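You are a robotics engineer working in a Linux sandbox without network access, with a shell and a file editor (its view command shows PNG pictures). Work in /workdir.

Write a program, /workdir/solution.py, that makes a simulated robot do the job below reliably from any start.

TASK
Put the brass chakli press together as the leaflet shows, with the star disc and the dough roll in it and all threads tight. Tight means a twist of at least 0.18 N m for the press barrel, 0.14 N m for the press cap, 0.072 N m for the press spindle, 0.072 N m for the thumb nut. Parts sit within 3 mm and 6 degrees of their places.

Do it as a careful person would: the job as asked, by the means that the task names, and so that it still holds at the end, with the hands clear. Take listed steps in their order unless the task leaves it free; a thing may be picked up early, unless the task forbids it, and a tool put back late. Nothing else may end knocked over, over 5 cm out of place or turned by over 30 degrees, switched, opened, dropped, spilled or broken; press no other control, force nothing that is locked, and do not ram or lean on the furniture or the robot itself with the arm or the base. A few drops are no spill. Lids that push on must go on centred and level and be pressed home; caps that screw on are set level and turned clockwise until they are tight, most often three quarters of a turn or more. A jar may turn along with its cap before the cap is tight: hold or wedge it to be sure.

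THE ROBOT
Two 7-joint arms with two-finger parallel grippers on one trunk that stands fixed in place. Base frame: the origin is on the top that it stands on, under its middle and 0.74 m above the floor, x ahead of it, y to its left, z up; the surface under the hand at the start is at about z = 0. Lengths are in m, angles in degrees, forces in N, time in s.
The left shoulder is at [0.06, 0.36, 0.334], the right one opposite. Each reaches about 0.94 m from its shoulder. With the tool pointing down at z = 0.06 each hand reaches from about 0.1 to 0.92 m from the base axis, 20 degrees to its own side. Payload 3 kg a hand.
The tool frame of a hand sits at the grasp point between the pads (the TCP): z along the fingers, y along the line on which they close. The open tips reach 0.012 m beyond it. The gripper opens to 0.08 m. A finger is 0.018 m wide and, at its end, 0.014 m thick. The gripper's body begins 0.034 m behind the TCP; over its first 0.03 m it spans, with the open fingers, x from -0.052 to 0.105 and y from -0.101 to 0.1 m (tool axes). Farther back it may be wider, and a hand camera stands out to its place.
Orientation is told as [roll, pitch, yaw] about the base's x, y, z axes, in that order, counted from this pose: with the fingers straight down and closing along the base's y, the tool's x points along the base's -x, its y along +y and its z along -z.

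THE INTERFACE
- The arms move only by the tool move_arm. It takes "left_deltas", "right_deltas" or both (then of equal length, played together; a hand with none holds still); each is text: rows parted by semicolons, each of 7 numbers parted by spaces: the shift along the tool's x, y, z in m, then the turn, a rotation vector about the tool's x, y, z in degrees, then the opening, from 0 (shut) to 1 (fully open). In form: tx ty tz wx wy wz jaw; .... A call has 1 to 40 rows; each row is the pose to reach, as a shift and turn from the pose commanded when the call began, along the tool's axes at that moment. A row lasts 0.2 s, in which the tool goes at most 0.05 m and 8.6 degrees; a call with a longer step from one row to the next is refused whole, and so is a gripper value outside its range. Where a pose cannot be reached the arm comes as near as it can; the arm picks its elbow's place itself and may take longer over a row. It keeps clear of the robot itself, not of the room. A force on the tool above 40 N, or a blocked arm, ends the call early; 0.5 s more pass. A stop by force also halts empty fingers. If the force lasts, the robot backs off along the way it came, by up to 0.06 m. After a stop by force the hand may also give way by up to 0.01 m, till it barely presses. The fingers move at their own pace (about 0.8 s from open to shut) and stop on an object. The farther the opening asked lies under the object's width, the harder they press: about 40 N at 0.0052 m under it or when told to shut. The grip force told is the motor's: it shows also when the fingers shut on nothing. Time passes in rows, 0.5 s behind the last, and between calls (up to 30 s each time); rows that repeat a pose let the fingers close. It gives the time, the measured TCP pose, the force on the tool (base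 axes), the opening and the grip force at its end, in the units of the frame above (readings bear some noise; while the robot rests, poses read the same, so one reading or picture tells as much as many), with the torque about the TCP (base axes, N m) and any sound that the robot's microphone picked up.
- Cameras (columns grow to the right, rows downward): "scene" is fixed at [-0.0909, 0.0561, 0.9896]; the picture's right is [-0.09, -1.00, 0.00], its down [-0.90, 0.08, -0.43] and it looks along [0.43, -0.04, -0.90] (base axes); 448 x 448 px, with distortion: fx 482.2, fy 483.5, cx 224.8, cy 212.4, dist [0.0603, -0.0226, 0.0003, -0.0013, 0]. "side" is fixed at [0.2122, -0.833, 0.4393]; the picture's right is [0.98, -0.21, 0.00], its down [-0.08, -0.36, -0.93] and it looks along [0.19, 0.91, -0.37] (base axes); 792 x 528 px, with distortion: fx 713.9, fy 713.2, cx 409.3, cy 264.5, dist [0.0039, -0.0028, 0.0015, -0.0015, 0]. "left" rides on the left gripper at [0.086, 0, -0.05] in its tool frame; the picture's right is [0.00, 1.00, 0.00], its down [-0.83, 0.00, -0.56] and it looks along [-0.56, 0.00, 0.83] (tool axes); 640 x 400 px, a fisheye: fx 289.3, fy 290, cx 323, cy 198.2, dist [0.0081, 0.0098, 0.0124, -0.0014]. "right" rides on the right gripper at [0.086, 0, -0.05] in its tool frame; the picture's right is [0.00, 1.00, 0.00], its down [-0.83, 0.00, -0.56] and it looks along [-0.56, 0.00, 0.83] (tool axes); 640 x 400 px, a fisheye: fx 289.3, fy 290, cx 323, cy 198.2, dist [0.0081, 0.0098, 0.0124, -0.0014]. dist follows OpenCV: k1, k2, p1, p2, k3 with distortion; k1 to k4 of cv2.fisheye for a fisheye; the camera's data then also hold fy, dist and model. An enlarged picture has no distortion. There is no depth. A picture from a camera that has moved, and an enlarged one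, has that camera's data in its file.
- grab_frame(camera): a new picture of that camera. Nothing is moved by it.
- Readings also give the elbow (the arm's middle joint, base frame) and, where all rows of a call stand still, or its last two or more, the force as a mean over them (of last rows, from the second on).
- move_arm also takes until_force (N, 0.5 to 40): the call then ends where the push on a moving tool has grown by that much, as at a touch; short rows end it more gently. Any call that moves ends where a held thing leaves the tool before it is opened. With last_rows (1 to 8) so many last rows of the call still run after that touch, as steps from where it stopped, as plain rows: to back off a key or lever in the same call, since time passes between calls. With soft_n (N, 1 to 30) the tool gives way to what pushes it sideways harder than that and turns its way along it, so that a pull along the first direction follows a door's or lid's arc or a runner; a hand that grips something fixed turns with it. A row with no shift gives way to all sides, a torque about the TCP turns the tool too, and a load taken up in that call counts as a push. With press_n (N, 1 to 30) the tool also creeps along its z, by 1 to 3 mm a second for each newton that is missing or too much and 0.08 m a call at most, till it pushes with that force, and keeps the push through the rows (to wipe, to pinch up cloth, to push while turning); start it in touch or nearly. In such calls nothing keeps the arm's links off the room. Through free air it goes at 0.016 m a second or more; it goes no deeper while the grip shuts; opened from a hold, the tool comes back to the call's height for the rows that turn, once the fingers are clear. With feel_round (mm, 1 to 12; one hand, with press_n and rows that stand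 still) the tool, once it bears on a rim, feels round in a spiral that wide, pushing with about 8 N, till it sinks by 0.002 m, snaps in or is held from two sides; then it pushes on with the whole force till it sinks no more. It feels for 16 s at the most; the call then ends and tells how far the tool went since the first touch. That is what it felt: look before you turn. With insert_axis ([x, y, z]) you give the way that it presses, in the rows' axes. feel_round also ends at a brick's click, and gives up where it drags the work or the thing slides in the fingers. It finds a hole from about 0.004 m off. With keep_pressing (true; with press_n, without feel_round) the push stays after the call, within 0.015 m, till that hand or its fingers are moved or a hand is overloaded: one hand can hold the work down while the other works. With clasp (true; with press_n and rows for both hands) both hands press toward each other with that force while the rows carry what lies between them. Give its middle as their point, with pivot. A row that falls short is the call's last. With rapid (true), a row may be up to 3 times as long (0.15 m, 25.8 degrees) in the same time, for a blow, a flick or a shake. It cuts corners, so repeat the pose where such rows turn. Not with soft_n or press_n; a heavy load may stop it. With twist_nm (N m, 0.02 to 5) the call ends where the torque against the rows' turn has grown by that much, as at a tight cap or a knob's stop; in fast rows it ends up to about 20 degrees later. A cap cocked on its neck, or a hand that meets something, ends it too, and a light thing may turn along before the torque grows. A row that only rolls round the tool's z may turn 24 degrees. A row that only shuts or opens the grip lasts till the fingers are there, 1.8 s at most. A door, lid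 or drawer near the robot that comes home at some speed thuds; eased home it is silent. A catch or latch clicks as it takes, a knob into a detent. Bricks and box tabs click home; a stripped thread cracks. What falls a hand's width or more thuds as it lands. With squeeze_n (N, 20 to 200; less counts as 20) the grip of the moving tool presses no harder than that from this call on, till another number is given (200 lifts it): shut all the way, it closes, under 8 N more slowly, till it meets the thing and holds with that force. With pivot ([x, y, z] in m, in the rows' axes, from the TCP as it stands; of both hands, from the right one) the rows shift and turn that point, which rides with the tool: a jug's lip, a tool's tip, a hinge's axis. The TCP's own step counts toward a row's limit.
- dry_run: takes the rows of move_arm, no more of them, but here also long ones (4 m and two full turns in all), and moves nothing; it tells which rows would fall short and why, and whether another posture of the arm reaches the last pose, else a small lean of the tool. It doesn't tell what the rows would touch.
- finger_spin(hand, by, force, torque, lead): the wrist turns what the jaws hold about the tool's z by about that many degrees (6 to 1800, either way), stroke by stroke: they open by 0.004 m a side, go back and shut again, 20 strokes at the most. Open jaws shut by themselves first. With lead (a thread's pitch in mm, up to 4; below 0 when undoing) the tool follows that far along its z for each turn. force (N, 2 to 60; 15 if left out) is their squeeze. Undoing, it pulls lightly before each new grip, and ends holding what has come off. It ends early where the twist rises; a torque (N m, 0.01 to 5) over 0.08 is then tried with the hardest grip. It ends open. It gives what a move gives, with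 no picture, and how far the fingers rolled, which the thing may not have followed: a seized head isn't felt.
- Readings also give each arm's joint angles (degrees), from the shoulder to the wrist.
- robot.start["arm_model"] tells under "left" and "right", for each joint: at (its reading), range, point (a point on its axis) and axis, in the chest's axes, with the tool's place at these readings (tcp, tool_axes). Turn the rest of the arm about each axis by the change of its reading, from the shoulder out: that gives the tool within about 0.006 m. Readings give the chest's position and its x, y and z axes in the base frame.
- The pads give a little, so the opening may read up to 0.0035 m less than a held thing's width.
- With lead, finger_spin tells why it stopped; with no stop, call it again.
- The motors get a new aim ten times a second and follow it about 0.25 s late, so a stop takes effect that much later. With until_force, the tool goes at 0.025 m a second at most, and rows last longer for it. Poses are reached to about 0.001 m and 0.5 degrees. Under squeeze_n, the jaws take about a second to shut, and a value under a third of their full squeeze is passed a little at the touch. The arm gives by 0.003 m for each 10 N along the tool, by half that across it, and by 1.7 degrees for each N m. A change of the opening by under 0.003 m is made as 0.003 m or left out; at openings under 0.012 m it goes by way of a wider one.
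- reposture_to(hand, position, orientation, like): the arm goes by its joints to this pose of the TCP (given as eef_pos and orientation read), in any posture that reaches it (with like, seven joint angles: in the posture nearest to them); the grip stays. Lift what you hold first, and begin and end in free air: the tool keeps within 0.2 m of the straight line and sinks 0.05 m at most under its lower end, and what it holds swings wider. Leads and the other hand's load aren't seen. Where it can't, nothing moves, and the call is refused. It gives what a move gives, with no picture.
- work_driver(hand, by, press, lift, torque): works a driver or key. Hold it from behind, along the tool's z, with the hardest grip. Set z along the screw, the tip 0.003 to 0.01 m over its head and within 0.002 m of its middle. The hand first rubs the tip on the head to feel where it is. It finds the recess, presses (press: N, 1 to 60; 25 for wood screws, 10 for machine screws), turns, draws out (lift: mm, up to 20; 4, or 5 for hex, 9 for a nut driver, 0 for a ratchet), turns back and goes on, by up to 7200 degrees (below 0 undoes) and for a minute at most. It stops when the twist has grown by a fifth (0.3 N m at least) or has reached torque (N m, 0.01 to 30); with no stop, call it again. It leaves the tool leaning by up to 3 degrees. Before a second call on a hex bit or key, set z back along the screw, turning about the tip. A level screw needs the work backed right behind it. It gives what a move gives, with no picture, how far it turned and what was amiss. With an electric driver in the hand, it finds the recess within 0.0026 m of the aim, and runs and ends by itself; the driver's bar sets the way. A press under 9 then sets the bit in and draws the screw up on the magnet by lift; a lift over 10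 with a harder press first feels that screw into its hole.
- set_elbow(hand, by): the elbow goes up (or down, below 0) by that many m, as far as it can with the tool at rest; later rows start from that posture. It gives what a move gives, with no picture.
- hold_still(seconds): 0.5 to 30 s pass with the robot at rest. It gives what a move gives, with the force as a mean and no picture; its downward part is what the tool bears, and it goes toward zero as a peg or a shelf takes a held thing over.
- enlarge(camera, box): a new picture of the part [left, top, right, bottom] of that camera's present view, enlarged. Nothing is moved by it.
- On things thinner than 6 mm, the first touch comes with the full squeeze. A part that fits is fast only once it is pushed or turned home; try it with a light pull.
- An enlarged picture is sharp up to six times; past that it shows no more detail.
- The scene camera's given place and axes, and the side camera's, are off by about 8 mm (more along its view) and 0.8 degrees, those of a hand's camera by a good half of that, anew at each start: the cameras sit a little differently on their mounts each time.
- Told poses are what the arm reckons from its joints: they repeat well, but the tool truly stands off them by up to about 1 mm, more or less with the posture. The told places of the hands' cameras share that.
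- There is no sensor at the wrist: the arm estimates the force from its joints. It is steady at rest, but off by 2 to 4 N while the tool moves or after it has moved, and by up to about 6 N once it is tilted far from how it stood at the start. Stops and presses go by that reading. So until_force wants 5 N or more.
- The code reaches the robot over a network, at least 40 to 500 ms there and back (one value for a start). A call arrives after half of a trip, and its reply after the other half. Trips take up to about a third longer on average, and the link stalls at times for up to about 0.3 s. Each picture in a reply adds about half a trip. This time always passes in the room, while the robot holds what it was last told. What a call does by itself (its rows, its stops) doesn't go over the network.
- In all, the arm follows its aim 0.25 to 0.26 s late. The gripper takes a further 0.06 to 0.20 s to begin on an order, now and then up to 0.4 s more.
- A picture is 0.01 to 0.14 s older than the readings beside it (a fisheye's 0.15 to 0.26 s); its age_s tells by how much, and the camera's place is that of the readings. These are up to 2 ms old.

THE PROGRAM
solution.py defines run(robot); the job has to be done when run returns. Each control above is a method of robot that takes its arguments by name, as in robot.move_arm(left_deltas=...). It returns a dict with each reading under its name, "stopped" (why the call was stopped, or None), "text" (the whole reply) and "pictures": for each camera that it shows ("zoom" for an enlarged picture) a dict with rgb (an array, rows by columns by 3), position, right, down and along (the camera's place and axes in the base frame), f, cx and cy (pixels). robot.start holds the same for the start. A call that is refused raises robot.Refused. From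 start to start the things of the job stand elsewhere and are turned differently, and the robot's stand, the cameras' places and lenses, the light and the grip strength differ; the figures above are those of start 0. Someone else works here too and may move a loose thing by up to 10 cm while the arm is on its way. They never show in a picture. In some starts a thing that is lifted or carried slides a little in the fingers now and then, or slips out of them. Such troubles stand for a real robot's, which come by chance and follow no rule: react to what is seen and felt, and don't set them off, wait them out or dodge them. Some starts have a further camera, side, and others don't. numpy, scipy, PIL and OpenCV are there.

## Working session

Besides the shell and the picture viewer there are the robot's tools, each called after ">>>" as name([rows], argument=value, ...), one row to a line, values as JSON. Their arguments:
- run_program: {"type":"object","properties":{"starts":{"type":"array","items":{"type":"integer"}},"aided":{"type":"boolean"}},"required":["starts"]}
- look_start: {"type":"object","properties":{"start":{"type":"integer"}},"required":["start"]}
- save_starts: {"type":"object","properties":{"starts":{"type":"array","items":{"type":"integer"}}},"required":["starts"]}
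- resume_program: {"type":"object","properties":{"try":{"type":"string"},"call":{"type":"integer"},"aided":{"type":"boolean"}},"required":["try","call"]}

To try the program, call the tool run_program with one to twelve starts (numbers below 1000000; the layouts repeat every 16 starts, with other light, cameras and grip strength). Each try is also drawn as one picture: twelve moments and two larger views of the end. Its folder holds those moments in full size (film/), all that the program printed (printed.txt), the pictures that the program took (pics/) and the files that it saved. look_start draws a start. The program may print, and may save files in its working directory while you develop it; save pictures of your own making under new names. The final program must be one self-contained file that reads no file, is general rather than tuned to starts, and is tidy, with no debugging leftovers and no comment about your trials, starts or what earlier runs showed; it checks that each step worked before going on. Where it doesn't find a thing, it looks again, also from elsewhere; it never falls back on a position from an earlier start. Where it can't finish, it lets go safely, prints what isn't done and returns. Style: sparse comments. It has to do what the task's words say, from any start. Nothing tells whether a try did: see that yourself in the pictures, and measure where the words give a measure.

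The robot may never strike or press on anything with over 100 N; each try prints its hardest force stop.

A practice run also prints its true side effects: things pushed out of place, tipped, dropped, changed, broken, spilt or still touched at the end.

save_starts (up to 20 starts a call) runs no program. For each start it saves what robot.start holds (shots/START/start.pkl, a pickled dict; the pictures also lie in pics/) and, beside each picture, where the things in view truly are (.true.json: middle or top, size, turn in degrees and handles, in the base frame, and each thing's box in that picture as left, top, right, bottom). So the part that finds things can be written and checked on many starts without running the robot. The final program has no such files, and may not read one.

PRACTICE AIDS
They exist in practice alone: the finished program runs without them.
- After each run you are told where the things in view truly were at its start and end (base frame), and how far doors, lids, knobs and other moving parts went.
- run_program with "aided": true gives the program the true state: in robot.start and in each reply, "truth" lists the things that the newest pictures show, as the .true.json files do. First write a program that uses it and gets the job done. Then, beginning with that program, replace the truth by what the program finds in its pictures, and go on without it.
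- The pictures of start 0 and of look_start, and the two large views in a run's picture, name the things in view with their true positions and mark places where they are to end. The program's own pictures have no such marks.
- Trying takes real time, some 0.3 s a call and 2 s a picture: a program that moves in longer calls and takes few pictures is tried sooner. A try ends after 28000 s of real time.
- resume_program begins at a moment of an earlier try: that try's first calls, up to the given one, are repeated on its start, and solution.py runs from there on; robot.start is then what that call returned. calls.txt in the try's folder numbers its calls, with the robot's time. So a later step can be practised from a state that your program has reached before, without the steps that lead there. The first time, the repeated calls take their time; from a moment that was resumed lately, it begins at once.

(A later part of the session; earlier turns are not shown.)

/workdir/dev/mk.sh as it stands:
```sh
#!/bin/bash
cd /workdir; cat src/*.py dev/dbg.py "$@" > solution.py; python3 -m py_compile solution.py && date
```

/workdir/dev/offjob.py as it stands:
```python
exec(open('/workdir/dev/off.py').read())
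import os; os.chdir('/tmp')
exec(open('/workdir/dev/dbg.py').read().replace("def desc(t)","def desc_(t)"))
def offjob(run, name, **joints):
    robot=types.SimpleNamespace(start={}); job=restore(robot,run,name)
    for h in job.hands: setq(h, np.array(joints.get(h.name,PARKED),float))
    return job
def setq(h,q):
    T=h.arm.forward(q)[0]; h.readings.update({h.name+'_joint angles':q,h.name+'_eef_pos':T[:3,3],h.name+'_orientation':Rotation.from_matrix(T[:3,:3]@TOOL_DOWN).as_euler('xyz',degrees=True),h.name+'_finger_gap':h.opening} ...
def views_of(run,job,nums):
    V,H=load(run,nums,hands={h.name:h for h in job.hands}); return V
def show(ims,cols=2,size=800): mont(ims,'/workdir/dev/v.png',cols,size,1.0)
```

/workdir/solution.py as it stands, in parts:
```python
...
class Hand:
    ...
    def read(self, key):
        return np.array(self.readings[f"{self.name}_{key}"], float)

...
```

```bash
cd /workdir; cat src/f_find.py src/h_grips.py; cat dev/sum.sh; ls runs | tail -15
```

```text
# ---------------------------------------------------------------- finding things in wide views

class Plan:
    """The table top seen from above, as a grid on which the views vote."""

    def __init__(self, views, low, high, cell):
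        self.views, self.low, self.cell = views, np.array(low), cell
        axes = [np.arange(a, b, cell) for a, b in zip(low, high)]
        self.grid = np.stack(np.meshgrid(*axes, indexing="ij"), axis=-1)
        self.layers, self.sights = {}, {}
        self.unexplained = [np.full(view.rgb.shape[:2], 255, np.uint8) for view in views]

    def sight(self, z):
        """For each view, the cells that it sees at this height and their pixels."""
        if z not in self.sights:
            points = np.column_stack([self.grid.reshape(-1, 2), np.full(self.grid[..., 0].size, z)])
            self.sights[z] = []
            for view in self.views:
                pixels = view.project(points)
                seen = view.inside(pixels, 1)
                seen[seen] = ~hidden(view, points[seen])
                self.sights[z].append((seen, pixels[seen]))
        return self.sights[z]

    def layer(self, tint, z):
        """How well the views agree that the tint fills each cell at this height."""
        if (tint, z) not in self.layers:
            total, count = np.zeros((2, self.grid[..., 0].size))
            for view, unexplained, (seen, pixels) in zip(self.views, self.unexplained, self.sight(z)):
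                weight = sample(unexplained, pixels)
                total[seen] += weight * sample(likeness(view, tint), pixels)
                count[seen] += weight
            agreed = (total / np.maximum(count, 1)) ** 3 * (count > min(2, len(self.views)) - 0.5)
            self.layers[tint, z] = agreed.reshape(self.grid.shape[:2]).astype(np.float32)
        return self.layers[tint, z]

    def explain(self, things):
        """Takes known things out of the views, so that smaller ones stand out."""
        self.layers.clear()
        for view, unexplained in zip(self.views, self.unexplained):
            for piece in (apply(thing.where, piece) for thing in things for piece in thing.shape.pieces):
                if np.all((piece - view.camera[:3, 3]) @ view.camera[:3, 2] > 0.02):
                    corners = cv2.convexHull(np.int32(np.round(view.project(piece))))
                    cv2.fillConvexPoly(unexplained, corners, 0)
                    cv2.polylines(unexplained, [corners], True, 0, 4)

    def match(self, shape, where, heights, tint, band):
        """For each cell, how well a shape set there is filled inside and free around."""
        n = int(np.ceil((norm(apply(where, shape.points)[:, :2]).max() + band) / self.cell))
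        patch = np.stack(np.meshgrid(*[np.arange(-n, n + 1) * self.cell] * 2, indexing="ij"), axis=-1)
        score, inner, outer = [], 0, 0
        for z in heights:
            local = apply(inverse(where), np.dstack([patch, np.full(patch.shape[:2], z)]))
            filled = shape.distance(local, shape.bright) < 0.3 * self.cell
            if shape.bore:
                filled &= norm(local[..., :2]) > 0.019
            around = cv2.distanceTransform(np.uint8(~filled), cv2.DIST_L2, 3) * self.cell
            free = (around > 1.1 * self.cell) & (around < band + self.cell)
            score.append((self.layer(tint, z), filled, free))
            inner, outer = inner + filled.sum(), outer + free.sum()
        return sum(cv2.filter2D(layer, -1, np.float32(filled / max(inner, 1) - 0.8 * free / max(outer, 1)),
                                borderType=cv2.BORDER_CONSTANT) for layer, filled, free in score)

    def peaks(self, scores, poses, count, apart):
        best, which = np.max(scores, axis=0), np.argmax(scores, axis=0)
        found = []
        for _ in range(count):
            cell = np.unravel_index(best.argmax(), best.shape)
            if best[cell] < 0.12:
                break
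            found.append((best[cell], shift(*self.grid[cell]) @ poses[which[cell]]))
            best[norm(self.grid - self.grid[cell]) < apart] = -1
        return found


FLAT = ((0.03, 0.03, 0.0005), (0.05, 0.05, 10))


def find_furniture(views):
    """The leaflet on its easel and the two boards."""
    plan = Plan(views, (0.05, -0.55), (0.75, 0.6), 6 * MM)
    poses = [turn(EZ, yaw) for yaw in range(-30, 31, 3)]
    found = plan.peaks([plan.match(LEAFLET, p, [0.002], "bare", 0.02) for p in poses], poses, 2, 0.05)
    leaflets = [fit(Thing(LEAFLET, where), views, 2 * COARSE, FLAT, 1 * MM) for _, where in found]
    if not leaflets:
        raise Trouble("the leaflet is not in sight")
    leaflet = max(leaflets, key=lambda t: t.quality)
    plan.explain([leaflet])
    poses = [turn(EZ, yaw) for yaw in range(-90, 90, 5)]
    scores = [plan.match(BOARD, p, [0.006], "bare", 0.015) for p in poses]
    boards = [max((fit(Thing(BOARD, where @ turn(EZ, yaw)), views, 1.5 * COARSE, FLAT, 1 * MM) for yaw in (0, 90)),
                  key=lambda t: t.quality) for _, where in plan.peaks(scores, poses, 2, 0.2)]
    return leaflet, boards


def ground(boards, points, inset=0.0):
    """The height of whatever flat top lies under the points."""
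    points = np.array(points, float)
    points[..., 2] = BOARD.height / 2
    over = [np.zeros(points.shape[:-1], bool)] + [board.distance(points) < -inset for board in boards]
    return BOARD.height * np.any(over, axis=0)


def airborne(boards, thing):
    return np.min(thing.points[:, 2] - ground(boards, thing.points, 0.003))


def filling(thing, views, tint):
    """The mean likeness of a tint inside a thing's silhouette."""
    inner = np.vstack([p[::7] * 0.75 + 0.25 * p.mean(axis=0) for p in thing.shape.pieces[:thing.shape.bright]])
    if thing.shape.bore:
        inner[:, :2] = unit(inner[:, :2]) * 0.025
    points = apply(thing.where, inner)
    values = []
    for view in views:
        pixels = view.project(points)
        seen = view.inside(pixels) & ~hidden(view, points)
        for cover in masks(view, thing.shape):
            seen &= outside(pixels, *cover) > 0
        values += list(sample(likeness(view, tint), pixels[seen]))
    return np.mean(values) if values else 0.0


def judge(thing, views):
    """Weighs a fit's edges by how well its colour suits the part."""
    suits = ramp(filling(thing, views, thing.shape.tint), 0.2, 0.8)
    if thing.shape is CRANK:
        knob = Thing(KNOB, thing.where)
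        suits *= 0.5 + 0.5 * ramp(filling(knob, views, "knob") - 0.3 * filling(knob, views, "white"), 0.0, 0.25)
    return replace(thing, quality=thing.quality * suits)


def candidates(plan, shape, boards, count=3):
    """Fits of a part at the likeliest places, for each way in which it can rest."""
    found = []
    rests = shape.rests()
    lifts = [0.004] * len(rests)
    if shape is DISC:
        rests, lifts = [rests[0]] * 2, [0.004, BOARD.height + PEDESTAL.height]
    if shape is SPINDLE:
        lifts[0] = BOARD.height
    for rest, lift in zip(rests, lifts):
        on_axis = shape.turned and abs(rest[2, 2]) > 0.99
        poses = [shift(z=lift) @ turn(EZ, yaw) @ rest for yaw in ([0] if on_axis else range(0, 360, 15))]
        top = apply(poses[0], np.vstack(shape.pieces[:shape.bright]))[:, 2].max()
        heights = [z for z in (0.005, 0.011, 0.017, 0.023, 0.032, 0.044, 0.06, 0.08, 0.1) if lift < z < top]
        if shape is SPINDLE and on_axis:
            heights = [z for z in heights if z > 0.05]
        scores = [plan.match(shape, p, heights, shape.tint, 0.006) for p in poses]
        peaks = plan.peaks(scores, poses, count + 2 * (shape is DISC) + on_axis, 0.025)
        for score, where in peaks:
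            if score > 0.5 * peaks[0][0]:
                thing = Thing(shape, where)
                ways = [thing] + [thing.turned(EZ, 180)] * (shape is CRANK)
                found += [refit(way, plan.views, boards) for way in ways]
    return found


def refit(thing, views, boards):
    near = sorted(views, key=lambda v: norm(v.camera[:3, 3] - thing.middle))
    near = [v for v in near if v.inside(v.project(thing.middle), 5) and not hidden(v, thing.middle[None])[0]][:4]
    thing = judge(fit(thing, near, COARSE, (0.01, 15), 0.7 * MM, 60), near)
    air = airborne(boards, thing)
    afloat = abs(air) > 0.005 and not (thing.shape is DISC and abs(air - PEDESTAL.height) < 0.004)
    return replace(thing, quality=thing.quality * (0.5 if afloat else 1) * (len(near) > 1))


def overlap(a, b):
    """How deep two things stand in each other."""
    if norm(a.middle - b.middle) > a.shape.reach + b.shape.reach:
        return 0.0
    if norm(a.middle - b.middle) < 0.014:
        return np.inf
    return -min(x.distance(np.vstack([apply(y.where, y.shape.points[::5]), y.middle])).min() for x, y in ((a, b), (b, a)))


def choose(found, wanted, known=()):
    """The best fits that do not stand in each other, as many of each shape as wanted."""
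    chosen = []
    for thing in sorted(found, key=lambda t: -t.quality * t.shape.reach ** 0.15):
        room = wanted.count(thing.shape) > sum(t.shape is thing.shape for t in chosen)
        if room and thing.quality > 0.25 and all(overlap(thing, t) < 0.004 for t in [*chosen, *known]):
            chosen.append(thing)
    return chosen


# ---------------------------------------------------------------- choosing grips

@dataclass(eq=False)
class Grip:
    """The tool on a part: turned round the part's axis, then slanted off it about the closing line."""
    where: np.ndarray
    width: float
    around: float
    slant: float
    back: float


def grips(width, height, slants=(0,), backs=(0,), arounds=range(0, 360, 15), x=0, tip=0):
    return [Grip(shift(x * MM, 0, height * MM) @ turn(EZ, around) @ turn(EY, slant) @ turn(EX, tip)
                 @ pose(axes=TOOL_DOWN) @ shift(z=-back * MM), width * MM, around, slant, back)
            for around in arounds for slant in slants for back in backs]


def either_way(low, high, step=5):
    return sorted({sign * slant for slant in range(low, high + 1, step) for sign in (-1, 1)})


def by_the_ends(length, x=0):
    return [grip for tip in (-90, 90) for grip in grips(length, length / 2, backs=(*SHALLOW, 11, 13), x=x, tip=tip)]


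SKIM = 6.5
SHALLOW = (0, 3, 6, 8.5)
ANY_SLANT = either_way(0, 180, 10)
WORKING_GRIPS = {
    DISC: grips(48, 8) + grips(48, 8, backs=(SKIM,)), BARREL: grips(50, 81), DOUGH: grips(39.5, 48),
    PISTON: grips(14, 29), CAP: grips(22, 27), SPINDLE: grips(18, 79), CRANK: grips(20, 14, arounds=(0,)),
    NUT: grips(23, 14.5),
}
RIGHTING_GRIPS = {
    DISC: [],
    BARREL: grips(50, 74, either_way(25, 70)) + grips(50, 16, either_way(110, 155)),
    DOUGH: grips(39.5, 31, either_way(0, 75)),
    PISTON: grips(14, 24, either_way(0, 110), SHALLOW),
    CAP: grips(58, 7, either_way(0, 180), SHALLOW) + grips(22, 22, either_way(0, 60), SHALLOW),
    SPINDLE: grips(18, 76, either_way(25, 75), SHALLOW),
    CRANK: grips(17.5, 30, either_way(0, 130), SHALLOW, x=60),
    NUT: grips(23, 9, either_way(0, 180), SHALLOW),
}
SHIFTING_GRIPS = {
    DISC: [],
    BARREL: [grip for height in (14, 30, 45, 60, 76) for grip in grips(50, height, ANY_SLANT, (0, 4, 7))],
    DOUGH: grips(39.5, 25, ANY_SLANT, SHALLOW) + by_the_ends(49.6),
    PISTON: grips(14, 20, ANY_SLANT, SHALLOW) + grips(43, 1.5, ANY_SLANT, SHALLOW) + by_the_ends(32.5),
    CAP: grips(58, 7, ANY_SLANT, SHALLOW) + grips(22, 22, ANY_SLANT, SHALLOW),
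    SPINDLE: grips(18, 76, ANY_SLANT, SHALLOW) + grips(9.8, 56, ANY_SLANT, SHALLOW),
    CRANK: (grips(17.5, 30, ANY_SLANT, SHALLOW, x=60) + grips(20, 6, ANY_SLANT, SHALLOW, (0, 180))
            + by_the_ends(8, x=30)),
    NUT: grips(23, 9, ANY_SLANT, SHALLOW) + grips(23, 13, ANY_SLANT, SHALLOW) + by_the_ends(17),
}
MAY_LEAN = {BARREL: 5, DOUGH: 10, PISTON: 25, CAP: 25, SPINDLE: 0, CRANK: 20, NUT: 20, DISC: 0}
APPROACH = 0.05


@dataclass
class Pick:
    """A way to take a part. rest is the pose in which it is then set down; a working grip has none."""
    cost: float
    grip: Grip
    opening: float
    hand: Hand = None
    postures: np.ndarray = None
    rest: np.ndarray = None


def tidy_frame(thing):
    """Gives a round part the frame whose x points highest, so that grips square to the table are among its grips."""
    if not thing.shape.turned:
        return thing
    where = thing.where
    if thing.shape is DOUGH and where[2, 2] < -0.5:
        where = flipped(thing).where
    return replace(thing, where=frame(where[:3, 3], where[:3, 2], EZ if abs(where[2, 2]) < 0.97 else EX))


def level(thing):
    return thing.turned(np.cross(thing.where[:3, 2], EZ), lean(thing.where))


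def flipped(thing):
    middle = shift(z=thing.shape.height / 2)
    return replace(thing, where=thing.where @ middle @ turn(EX, 180) @ inverse(middle))


def clear_picks(room, thing, choice):
    """The grips that the open hand can get to without a touch, the best first."""
    air = airborne(room.boards, thing)
    thing = thing.moved(shift(z=-air * (abs(air) < 0.003)))
    choice = [g for g in choice if thing.where[2] @ g.where[:, 2] < -0.45 and abs(thing.where[2] @ g.where[:, 1]) < 0.55]
    picks = []
    for spare, extra in ((0.016, 0.0), (0.008, 0.8)):
        for width in {g.width for g in choice}:
            group, opening = [g for g in choice if g.width == width], min(width + spare, FULL_GAP)
            tools = np.array([thing.where @ g.where for g in group])
            near = np.full(len(group), np.inf)
            for back in (0, 0.015, 0.03, APPROACH):
                live = np.flatnonzero(near > 0.0012)
                if len(live):
                    open_hand = tools[live] @ shift(z=-back)
                    near[live] = np.minimum(near[live], room.tool_clearance(open_hand, opening, extra=thing))
            lever = norm(tools[:, :2, 3] - thing.middle[:2])
            costs = extra + 2 * (1 - ramp(near, 0.001, 0.007)) + 30 * lever + 3 * np.abs(tools[:, 2, 1]) + tools[:, 2, 2] + 1
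            picks += [Pick(cost + g.back / 6, g, opening) for g, d, cost in zip(group, near, costs) if d > 0.0012]
    return sorted(picks, key=lambda p: p.cost)


def reachable_picks(room, thing, picks, hands):
    """The picks with the hand and the postures for each, the best first. hands tells each hand's handicap."""
    found = []
    for hand, handicap in hands.items() if picks else ():
        tools = [thing.where @ p.grip.where for p in picks]
        postures, costs = room.postures(hand, [[t @ shift(z=-APPROACH), t, shift(z=0.07) @ t] for t in tools])
        found += [replace(p, cost=p.cost + cost + handicap + room.whim(), hand=hand, postures=q)
                  for p, q, cost in zip(picks, postures, costs) if np.isfinite(cost)]
    return sorted(found, key=lambda p: p.cost)


def sampled(picks, batch):
    """One of four batches, each with some of the best picks and some from all over the rest."""
    return picks[batch:32:4] + picks[32 + batch::max(4, len(picks) // 32)]


def grounded(shape, where):
    """The same pose with the part's middle over the origin and its lowest point at z = 0."""
    middle = apply(where, shape.middle)
    return shift(-middle[0], -middle[1], -apply(where, shape.points)[:, 2].min()) @ where


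def way_to_set_down(thing, grip, tilt):
    """A pose in which the part can be let go with the hand clear of a flat top, and its cost.

    The pose is near to the given tilt; without one, the part keeps its own.
    """
    balls = hand_balls(min(grip.width + 0.016, FULL_GAP))
    best = None, np.inf
    for leaning in range(0, 1 if tilt is None else MAY_LEAN[thing.shape] + 1, 5):
        aim = thing.where if tilt is None else turn(EY, -np.sign(grip.slant) * (tilt + leaning)) @ turn(EZ, -grip.around)
        where = grounded(thing.shape, aim)
        tool = where @ grip.where
        drop = max(0.0, 0.0025 - np.min(apply(tool, balls[:, :3])[:, 2] - balls[:, 3]))
        cost = leaning / 8 + drop / 0.003
        if tool[2, 2] < -0.4 and drop < (0.002 if thing.shape in (BARREL, DOUGH) else 0.005) and cost < best[1]:
            best = shift(z=drop) @ where, cost
    return best


def free_spots(room, shape, upright):
    """Level places with room round them to set a part down and take it again from above."""
    if shape is SPINDLE and upright:
        spots = np.array([t.where[:3, 3] for t in room.stands if t.shape is HOLDER]).reshape(-1, 3)
        return spots, np.zeros(len(spots))
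    if shape is DISC:
        spots = np.array([t.where[:3, 3] for t in room.stands if t.shape is PEDESTAL]).reshape(-1, 3) + (0, 0, PEDESTAL.height)
        spots = spots[room.clearance(spots[:, None], 0.0, [PEDESTAL, BOARD], floor=False) > 0.02]
        return spots, np.zeros(len(spots))
    spots = np.array([(x, y, 0.0) for x in np.arange(0.17, 0.45, 0.02) for y in np.arange(-0.36, 0.37, 0.02)])
    spread = norm((shape.points - shape.middle)[:, :2]).max() if upright else shape.reach
    heights = ground(room.boards, spots[:, None] + ring_of(12, spread + 0.008))
    spots[:, 2] = heights[:, 0]
    space = room.clearance(spots[:, None] + (0, 0, 0.02), 0.0, [BOARD, shape], floor=False) - spread
    handy = [np.abs(norm((spots - hand.arm.shoulder)[:, :2]) - 0.52) < 0.18 for hand in room.workers()]
    keep = (np.ptp(heights, axis=1) == 0) & (space > 0.02) & np.any(handy, axis=0)
    return spots[keep], 2 * (1 - ramp(space[keep], 0.02, 0.07))


def plan_set_down(room, pick, thing):
    """Places at which the part can be set down, the best first, each with its cost and postures."""
    spots, costs = free_spots(room, thing.shape, lean(pick.rest) < 45)
    costs = costs + 4 * norm(spots - thing.middle) + 6 * np.maximum(0, norm(spots[:, :2] - (0.3, 0)) - 0.15)
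    order = np.argsort(costs)[:36]
    places = np.array([pose(spots[k]) @ turn(EZ, yaw) @ pick.rest for k in order for yaw in range(0, 360, 30)])
    if not len(places):
        return []
    tools = places @ pick.grip.where
    near = np.minimum(*(room.tool_clearance(tools @ shift(z=-back), pick.opening, skip=[thing.shape]) for back in (0, APPROACH)))
    start = thing.where @ pick.grip.where
    swing = norm(rotvec(start[:3, :3].T @ tools[:, :3, :3]))
    costs = np.where(near > 0.0015, np.repeat(costs[order], 12) + 2 * (1 - ramp(near, 0.002, 0.012)) + 0.3 * swing, np.inf)
    costs = costs.reshape(-1, 12)
    best = [12 * spot + yaw for yaw in range(12) for spot in np.argsort(costs[:, yaw])[[0, len(costs) // 4]]
            if np.isfinite(costs[spot, yaw])]
    if not best:
        return []
    paths = [[shift(z=APPROACH) @ tools[k], tools[k], tools[k] @ shift(z=-APPROACH)] for k in best]
    postures, strain = room.postures(pick.hand, paths, pick.postures[-1])
    total = costs.ravel()[best] + strain
    return [(total[k], places[best[k]], postures[k]) for k in np.argsort(total) if np.isfinite(total[k])]


def settled(room, thing):
    """How a part comes to rest when it is let go."""
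    thing = level(thing) if lean(thing.where) < 45 else thing
    return tidy_frame(thing.moved(shift(z=ground(room.boards, thing.middle) - thing.points[:, 2].min())))


def working_pick(room, thing, hands):
    """The best grip for working a part that stands upright into the press, or None."""
    workers = dict.fromkeys(hands, 3.0) if thing.shape is DISC else {}
    workers.update(room.workers())
    hands = {hand: cost + workers[hand] for hand, cost in hands.items() if hand in workers}
    picks = clear_picks(room, thing, WORKING_GRIPS[thing.shape]) if lean(thing.where) < 35 else []
    for batch in (picks[:24], picks[24:]):
        for pick in reachable_picks(room, thing, batch, hands):
            return pick
    return None


def moves(room, thing, hands, choice, tilt):
    """Ways to take a part and set it down at a tilt: the part, the pick, the place and the postures there."""
    things = [thing] + [tidy_frame(flipped(thing))] * int(thing.shape is DOUGH and abs(thing.where[2, 2]) < 0.5)
    options = []
    for variant in things:
        picks, ways = clear_picks(room, variant, choice), {}
        for pick in picks:
            ways[pick.grip] = ways.get(pick.grip) or way_to_set_down(variant, pick.grip, tilt)
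            pick.rest, pick.cost = ways[pick.grip][0], pick.cost + ways[pick.grip][1]
        options.append((variant, sorted((p for p in picks if np.isfinite(p.cost)), key=lambda p: p.cost)))
    for batch in range(4):
        found = [(variant, pick) for variant, picks in options
                 for pick in reachable_picks(room, variant, sampled(picks, batch), hands)]
        plans = []
        for variant, pick in sorted(found, key=lambda f: f[1].cost)[:8]:
            places = plan_set_down(room, pick, variant)
            if places:
                plans.append((pick.cost + places[0][0], variant, pick, places))
            if len(plans) == 3:
                break
        if plans:
            _, variant, pick, places = min(plans, key=lambda p: p[0])
            yield from ((variant, pick, place, postures) for _, place, postures in places[:12:2])


def plan_move(room, thing, hands):
    """A move that stands the part upright, or else one after which that can be done."""
    shape, both = thing.shape, dict.fromkeys(room.hands, 0.0)
    kinds = [(RIGHTING_GRIPS, 0)] + [(RIGHTING_GRIPS, 90)] * int(lean(thing.where) > 120) + [(SHIFTING_GRIPS, None)]
    doubtful = []
    for choice, tilt in kinds:
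        for plan in moves(room, thing, hands, choice[shape], tilt):
            then = settled(room, Thing(shape, plan[2]))
            if lean(then.where) < 45:
                leads_on = working_pick(room, then, both)
            else:
                leads_on = any(moves(room, then, both, RIGHTING_GRIPS[shape], 90 * (lean(then.where) > 120)))
            if leads_on:
                return plan
            doubtful.append(plan)
    if not doubtful:
        raise Trouble(f"the {shape.name} cannot be taken where it lies")
    return doubtful[0]
#!/bin/bash
# sum.sh RUN... : one screen per run
for r in "$@"; do echo "== $r"; grep -h "TWIST\|TROUBLE\|CHECKPOINT\|<< examine\|STOP.*force on the tool.*above\|sound" /workdir/runs/$r/log.txt | sed 's/axis \[[^]]*\]//; s/  */ /g' | awk '/TROUBLE/{k=$0; sub(/^<< [a-z_]* /,"",k); if(k==last) next; last=k} !/TROUBLE/{last=""} {print}' | cut -c1-150; done
060_start14
060_start15
060_start9
061_start112
061_start113
061_start114
061_start115
061_start118
061_start119
061_start120
061_start121
061_start122
061_start125
061_start126
061_start127
```

```bash
cd /workdir; dev/mk.sh dev/full.py; timeout 500 python3 /tmp/mock.py 2>&1 | tail -30 | cut -c1-170; cat src/*.py > solution.py; python3 -m py_compile solution.py; python3 -m pyflakes solution.py 2>&1 | head; python3 - <<'E'
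import ast,re,collections
s=open('/workdir/solution.py').read()
t=ast.parse(s)
defs=set()
for n in ast.walk(t):
    if isinstance(n,(ast.FunctionDef,ast.ClassDef)): defs.add(n.name)
for n in t.body:
    if isinstance(n,ast.Assign):
        for x in ast.walk(n.targets[0]):
            if isinstance(x,ast.Name): defs.add(x.id)
for d in sorted(defs):
    if len(re.findall(r'\b'+d+r'\b',s))<2: print('unused',d)
print(len(s.splitlines()), max(map(len,s.splitlines())))
print([l for l in s.splitlines() if re.search(r'truth|open\(|pickle|dbg|print\(',l)])
E
```

```text
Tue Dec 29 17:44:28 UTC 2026
   #521 move_arm 10 rows to -0 0 0.14 0 0 0 0  -> l t0.0 p[0.2775 0.0398 0.11  ] o[  0.     -0.    -56.157] F[0, 0, 0] Tz-1.40 gap0.0570 g30.0 q[25, 1, 30, 159, -2, 20, 1
   #522 move_arm 3 rows to 0 -0 0.012 0 0 0 0 {'until_force': 8.0} -> l t0.0 p[0.2775 0.0398 0.098 ] o[  0.     -0.    -56.157] F[0, 0, 0] Tz-1.40 gap0.0570 g30.0 q[25, 4
   #523 move_arm 3 rows to 0 -0 0.006 0 0 0 0 {'until_force': 8.0} -> l t0.0 p[0.2775 0.0398 0.092 ] o[  0.     -0.    -56.157] F[0, 0, 0] Tz-1.40 gap0.0570 g30.0 q[25, 5
   #524 move_arm 2 rows to 0 -0 0.003 0 0 -0 0 {'until_force': 8.0} -> l t0.0 p[0.2775 0.0398 0.089 ] o[  0.     -0.    -56.157] F[0, 0, 0] Tz-1.40 gap0.0570 g30.0 q[25, 
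   #525 move_arm 1 rows to 0 0 0 0 0 0 1  -> l t0.0 p[0.2775 0.0398 0.089 ] o[  0.     -0.    -56.157] F[0, 0, 0] Tz-1.40 gap0.0800 g30.0 q[25, 6, 28, 158, -10, 17, 7]  
   #526 move_arm 3 rows to 0 0 -0.035 0 0 0 1  -> l t0.0 p[0.2775 0.0398 0.124 ] o[  0.     -0.    -56.157] F[0, 0, 0] Tz-1.40 gap0.0800 g30.0 q[22, -2, 34, 159, 3, 23, -
   #527 hold_still  {'seconds': 0.5} -> l t0.0 p[0.2775 0.0398 0.124 ] o[  0.     -0.    -56.157] F[0, 0, 0] Tz-1.40 gap0.0800 g30.0 q[22, -2, 34, 159, 3, 23, -2]  
   #528 view 73
>> stands_still 
      fit(stands_still) press      mid [277.5  39.8  56. ] lean 0.0 axis [0. 0. 1.] head -1.2 q 0.00
<< stands_still 0.1s 
   #529 move_arm 6 rows to 0 -0 0.026 0 0 0 1 {'until_force': 8.0} -> l t0.0 p[0.2775 0.0398 0.098 ] o[  0.     -0.    -56.157] F[0, 0, 0] Tz-1.40 gap0.0800 g30.0 q[21, 4
   #530 move_arm 3 rows to 0 -0 0.006 0 0 0 1 {'until_force': 8.0} -> l t0.0 p[0.2775 0.0398 0.092 ] o[  0.     -0.    -56.157] F[0, 0, 0] Tz-1.40 gap0.0800 g30.0 q[21, 6
   #531 move_arm 2 rows to 0 -0 0.003 0 0 0 1 {'until_force': 8.0} -> l t0.0 p[0.2775 0.0398 0.089 ] o[  0.     -0.    -56.157] F[0, 0, 0] Tz-1.40 gap0.0800 g30.0 q[21, 6
   #532 move_arm 1 rows to 0 0 0 0 0 0 0  -> l t0.0 p[0.2775 0.0398 0.089 ] o[  0.     -0.    -56.157] F[0, 0, 0] Tz-1.40 gap0.0570 g30.0 q[21, 6, 32, 158, -12, 17, 8]  
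   #533 move_arm 1 rows to 0 0 0 0 0 0 1  -> l t0.0 p[0.2775 0.0398 0.089 ] o[  0.     -0.    -56.157] F[0, 0, 0] Tz-1.40 gap0.0800 g30.0 q[21, 6, 32, 158, -12, 17, 8]  
   #534 move_arm 3 rows to 0 0 -0.035 0 0 0 1  -> l t0.0 p[0.2775 0.0398 0.124 ] o[  0.     -0.    -56.157] F[0, 0, 0] Tz-1.40 gap0.0800 g30.0 q[18, -2, 39, 159, 3, 23, -
   #535 hold_still  {'seconds': 0.5} -> l t0.0 p[0.2775 0.0398 0.124 ] o[  0.     -0.    -56.157] F[0, 0, 0] Tz-1.40 gap0.0800 g30.0 q[18, -2, 39, 159, 3, 23, -3]  
   #536 view 74
>> stands_still 
      fit(stands_still) press      mid [277.5  39.8  56. ] lean 0.0 axis [0. 0. 1.] head -1.2 q 0.00
<< stands_still 0.1s 
<< stand_down 0.3s 
<< lock 0.8s 
   #537 hold_still  {'seconds': 0.5} -> l t0.0 p[0.2775 0.0398 0.124 ] o[  0.     -0.    -56.157] F[0, 0, 0] Tz-1.40 gap0.0800 g30.0 q[18, -2, 39, 159, 3, 23, -3]  
CHECKPOINT lock call 537 t 0.0
TRUTH ring [278, 39] t0 z[0, 14] | star disc [277, 40] t0 z[3, 5] | dough roll [277, 39] t0 z[5, 55] | piston [278, 39] t0 z[55, 88] | crank [401, -197] t0 z[8, 51] | bar
<< persist 0.8s 

Not done: fitting the crank, fitting the thumb nut.
python3.13: No module named pyflakes
unused run
2305 135
['                print(f"Setback: {trouble}.")', '    print(f"Not done: {\', \'.join(name for name, _ in jobs)}." if jobs else "The press is together and its threads are tight.")']
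```

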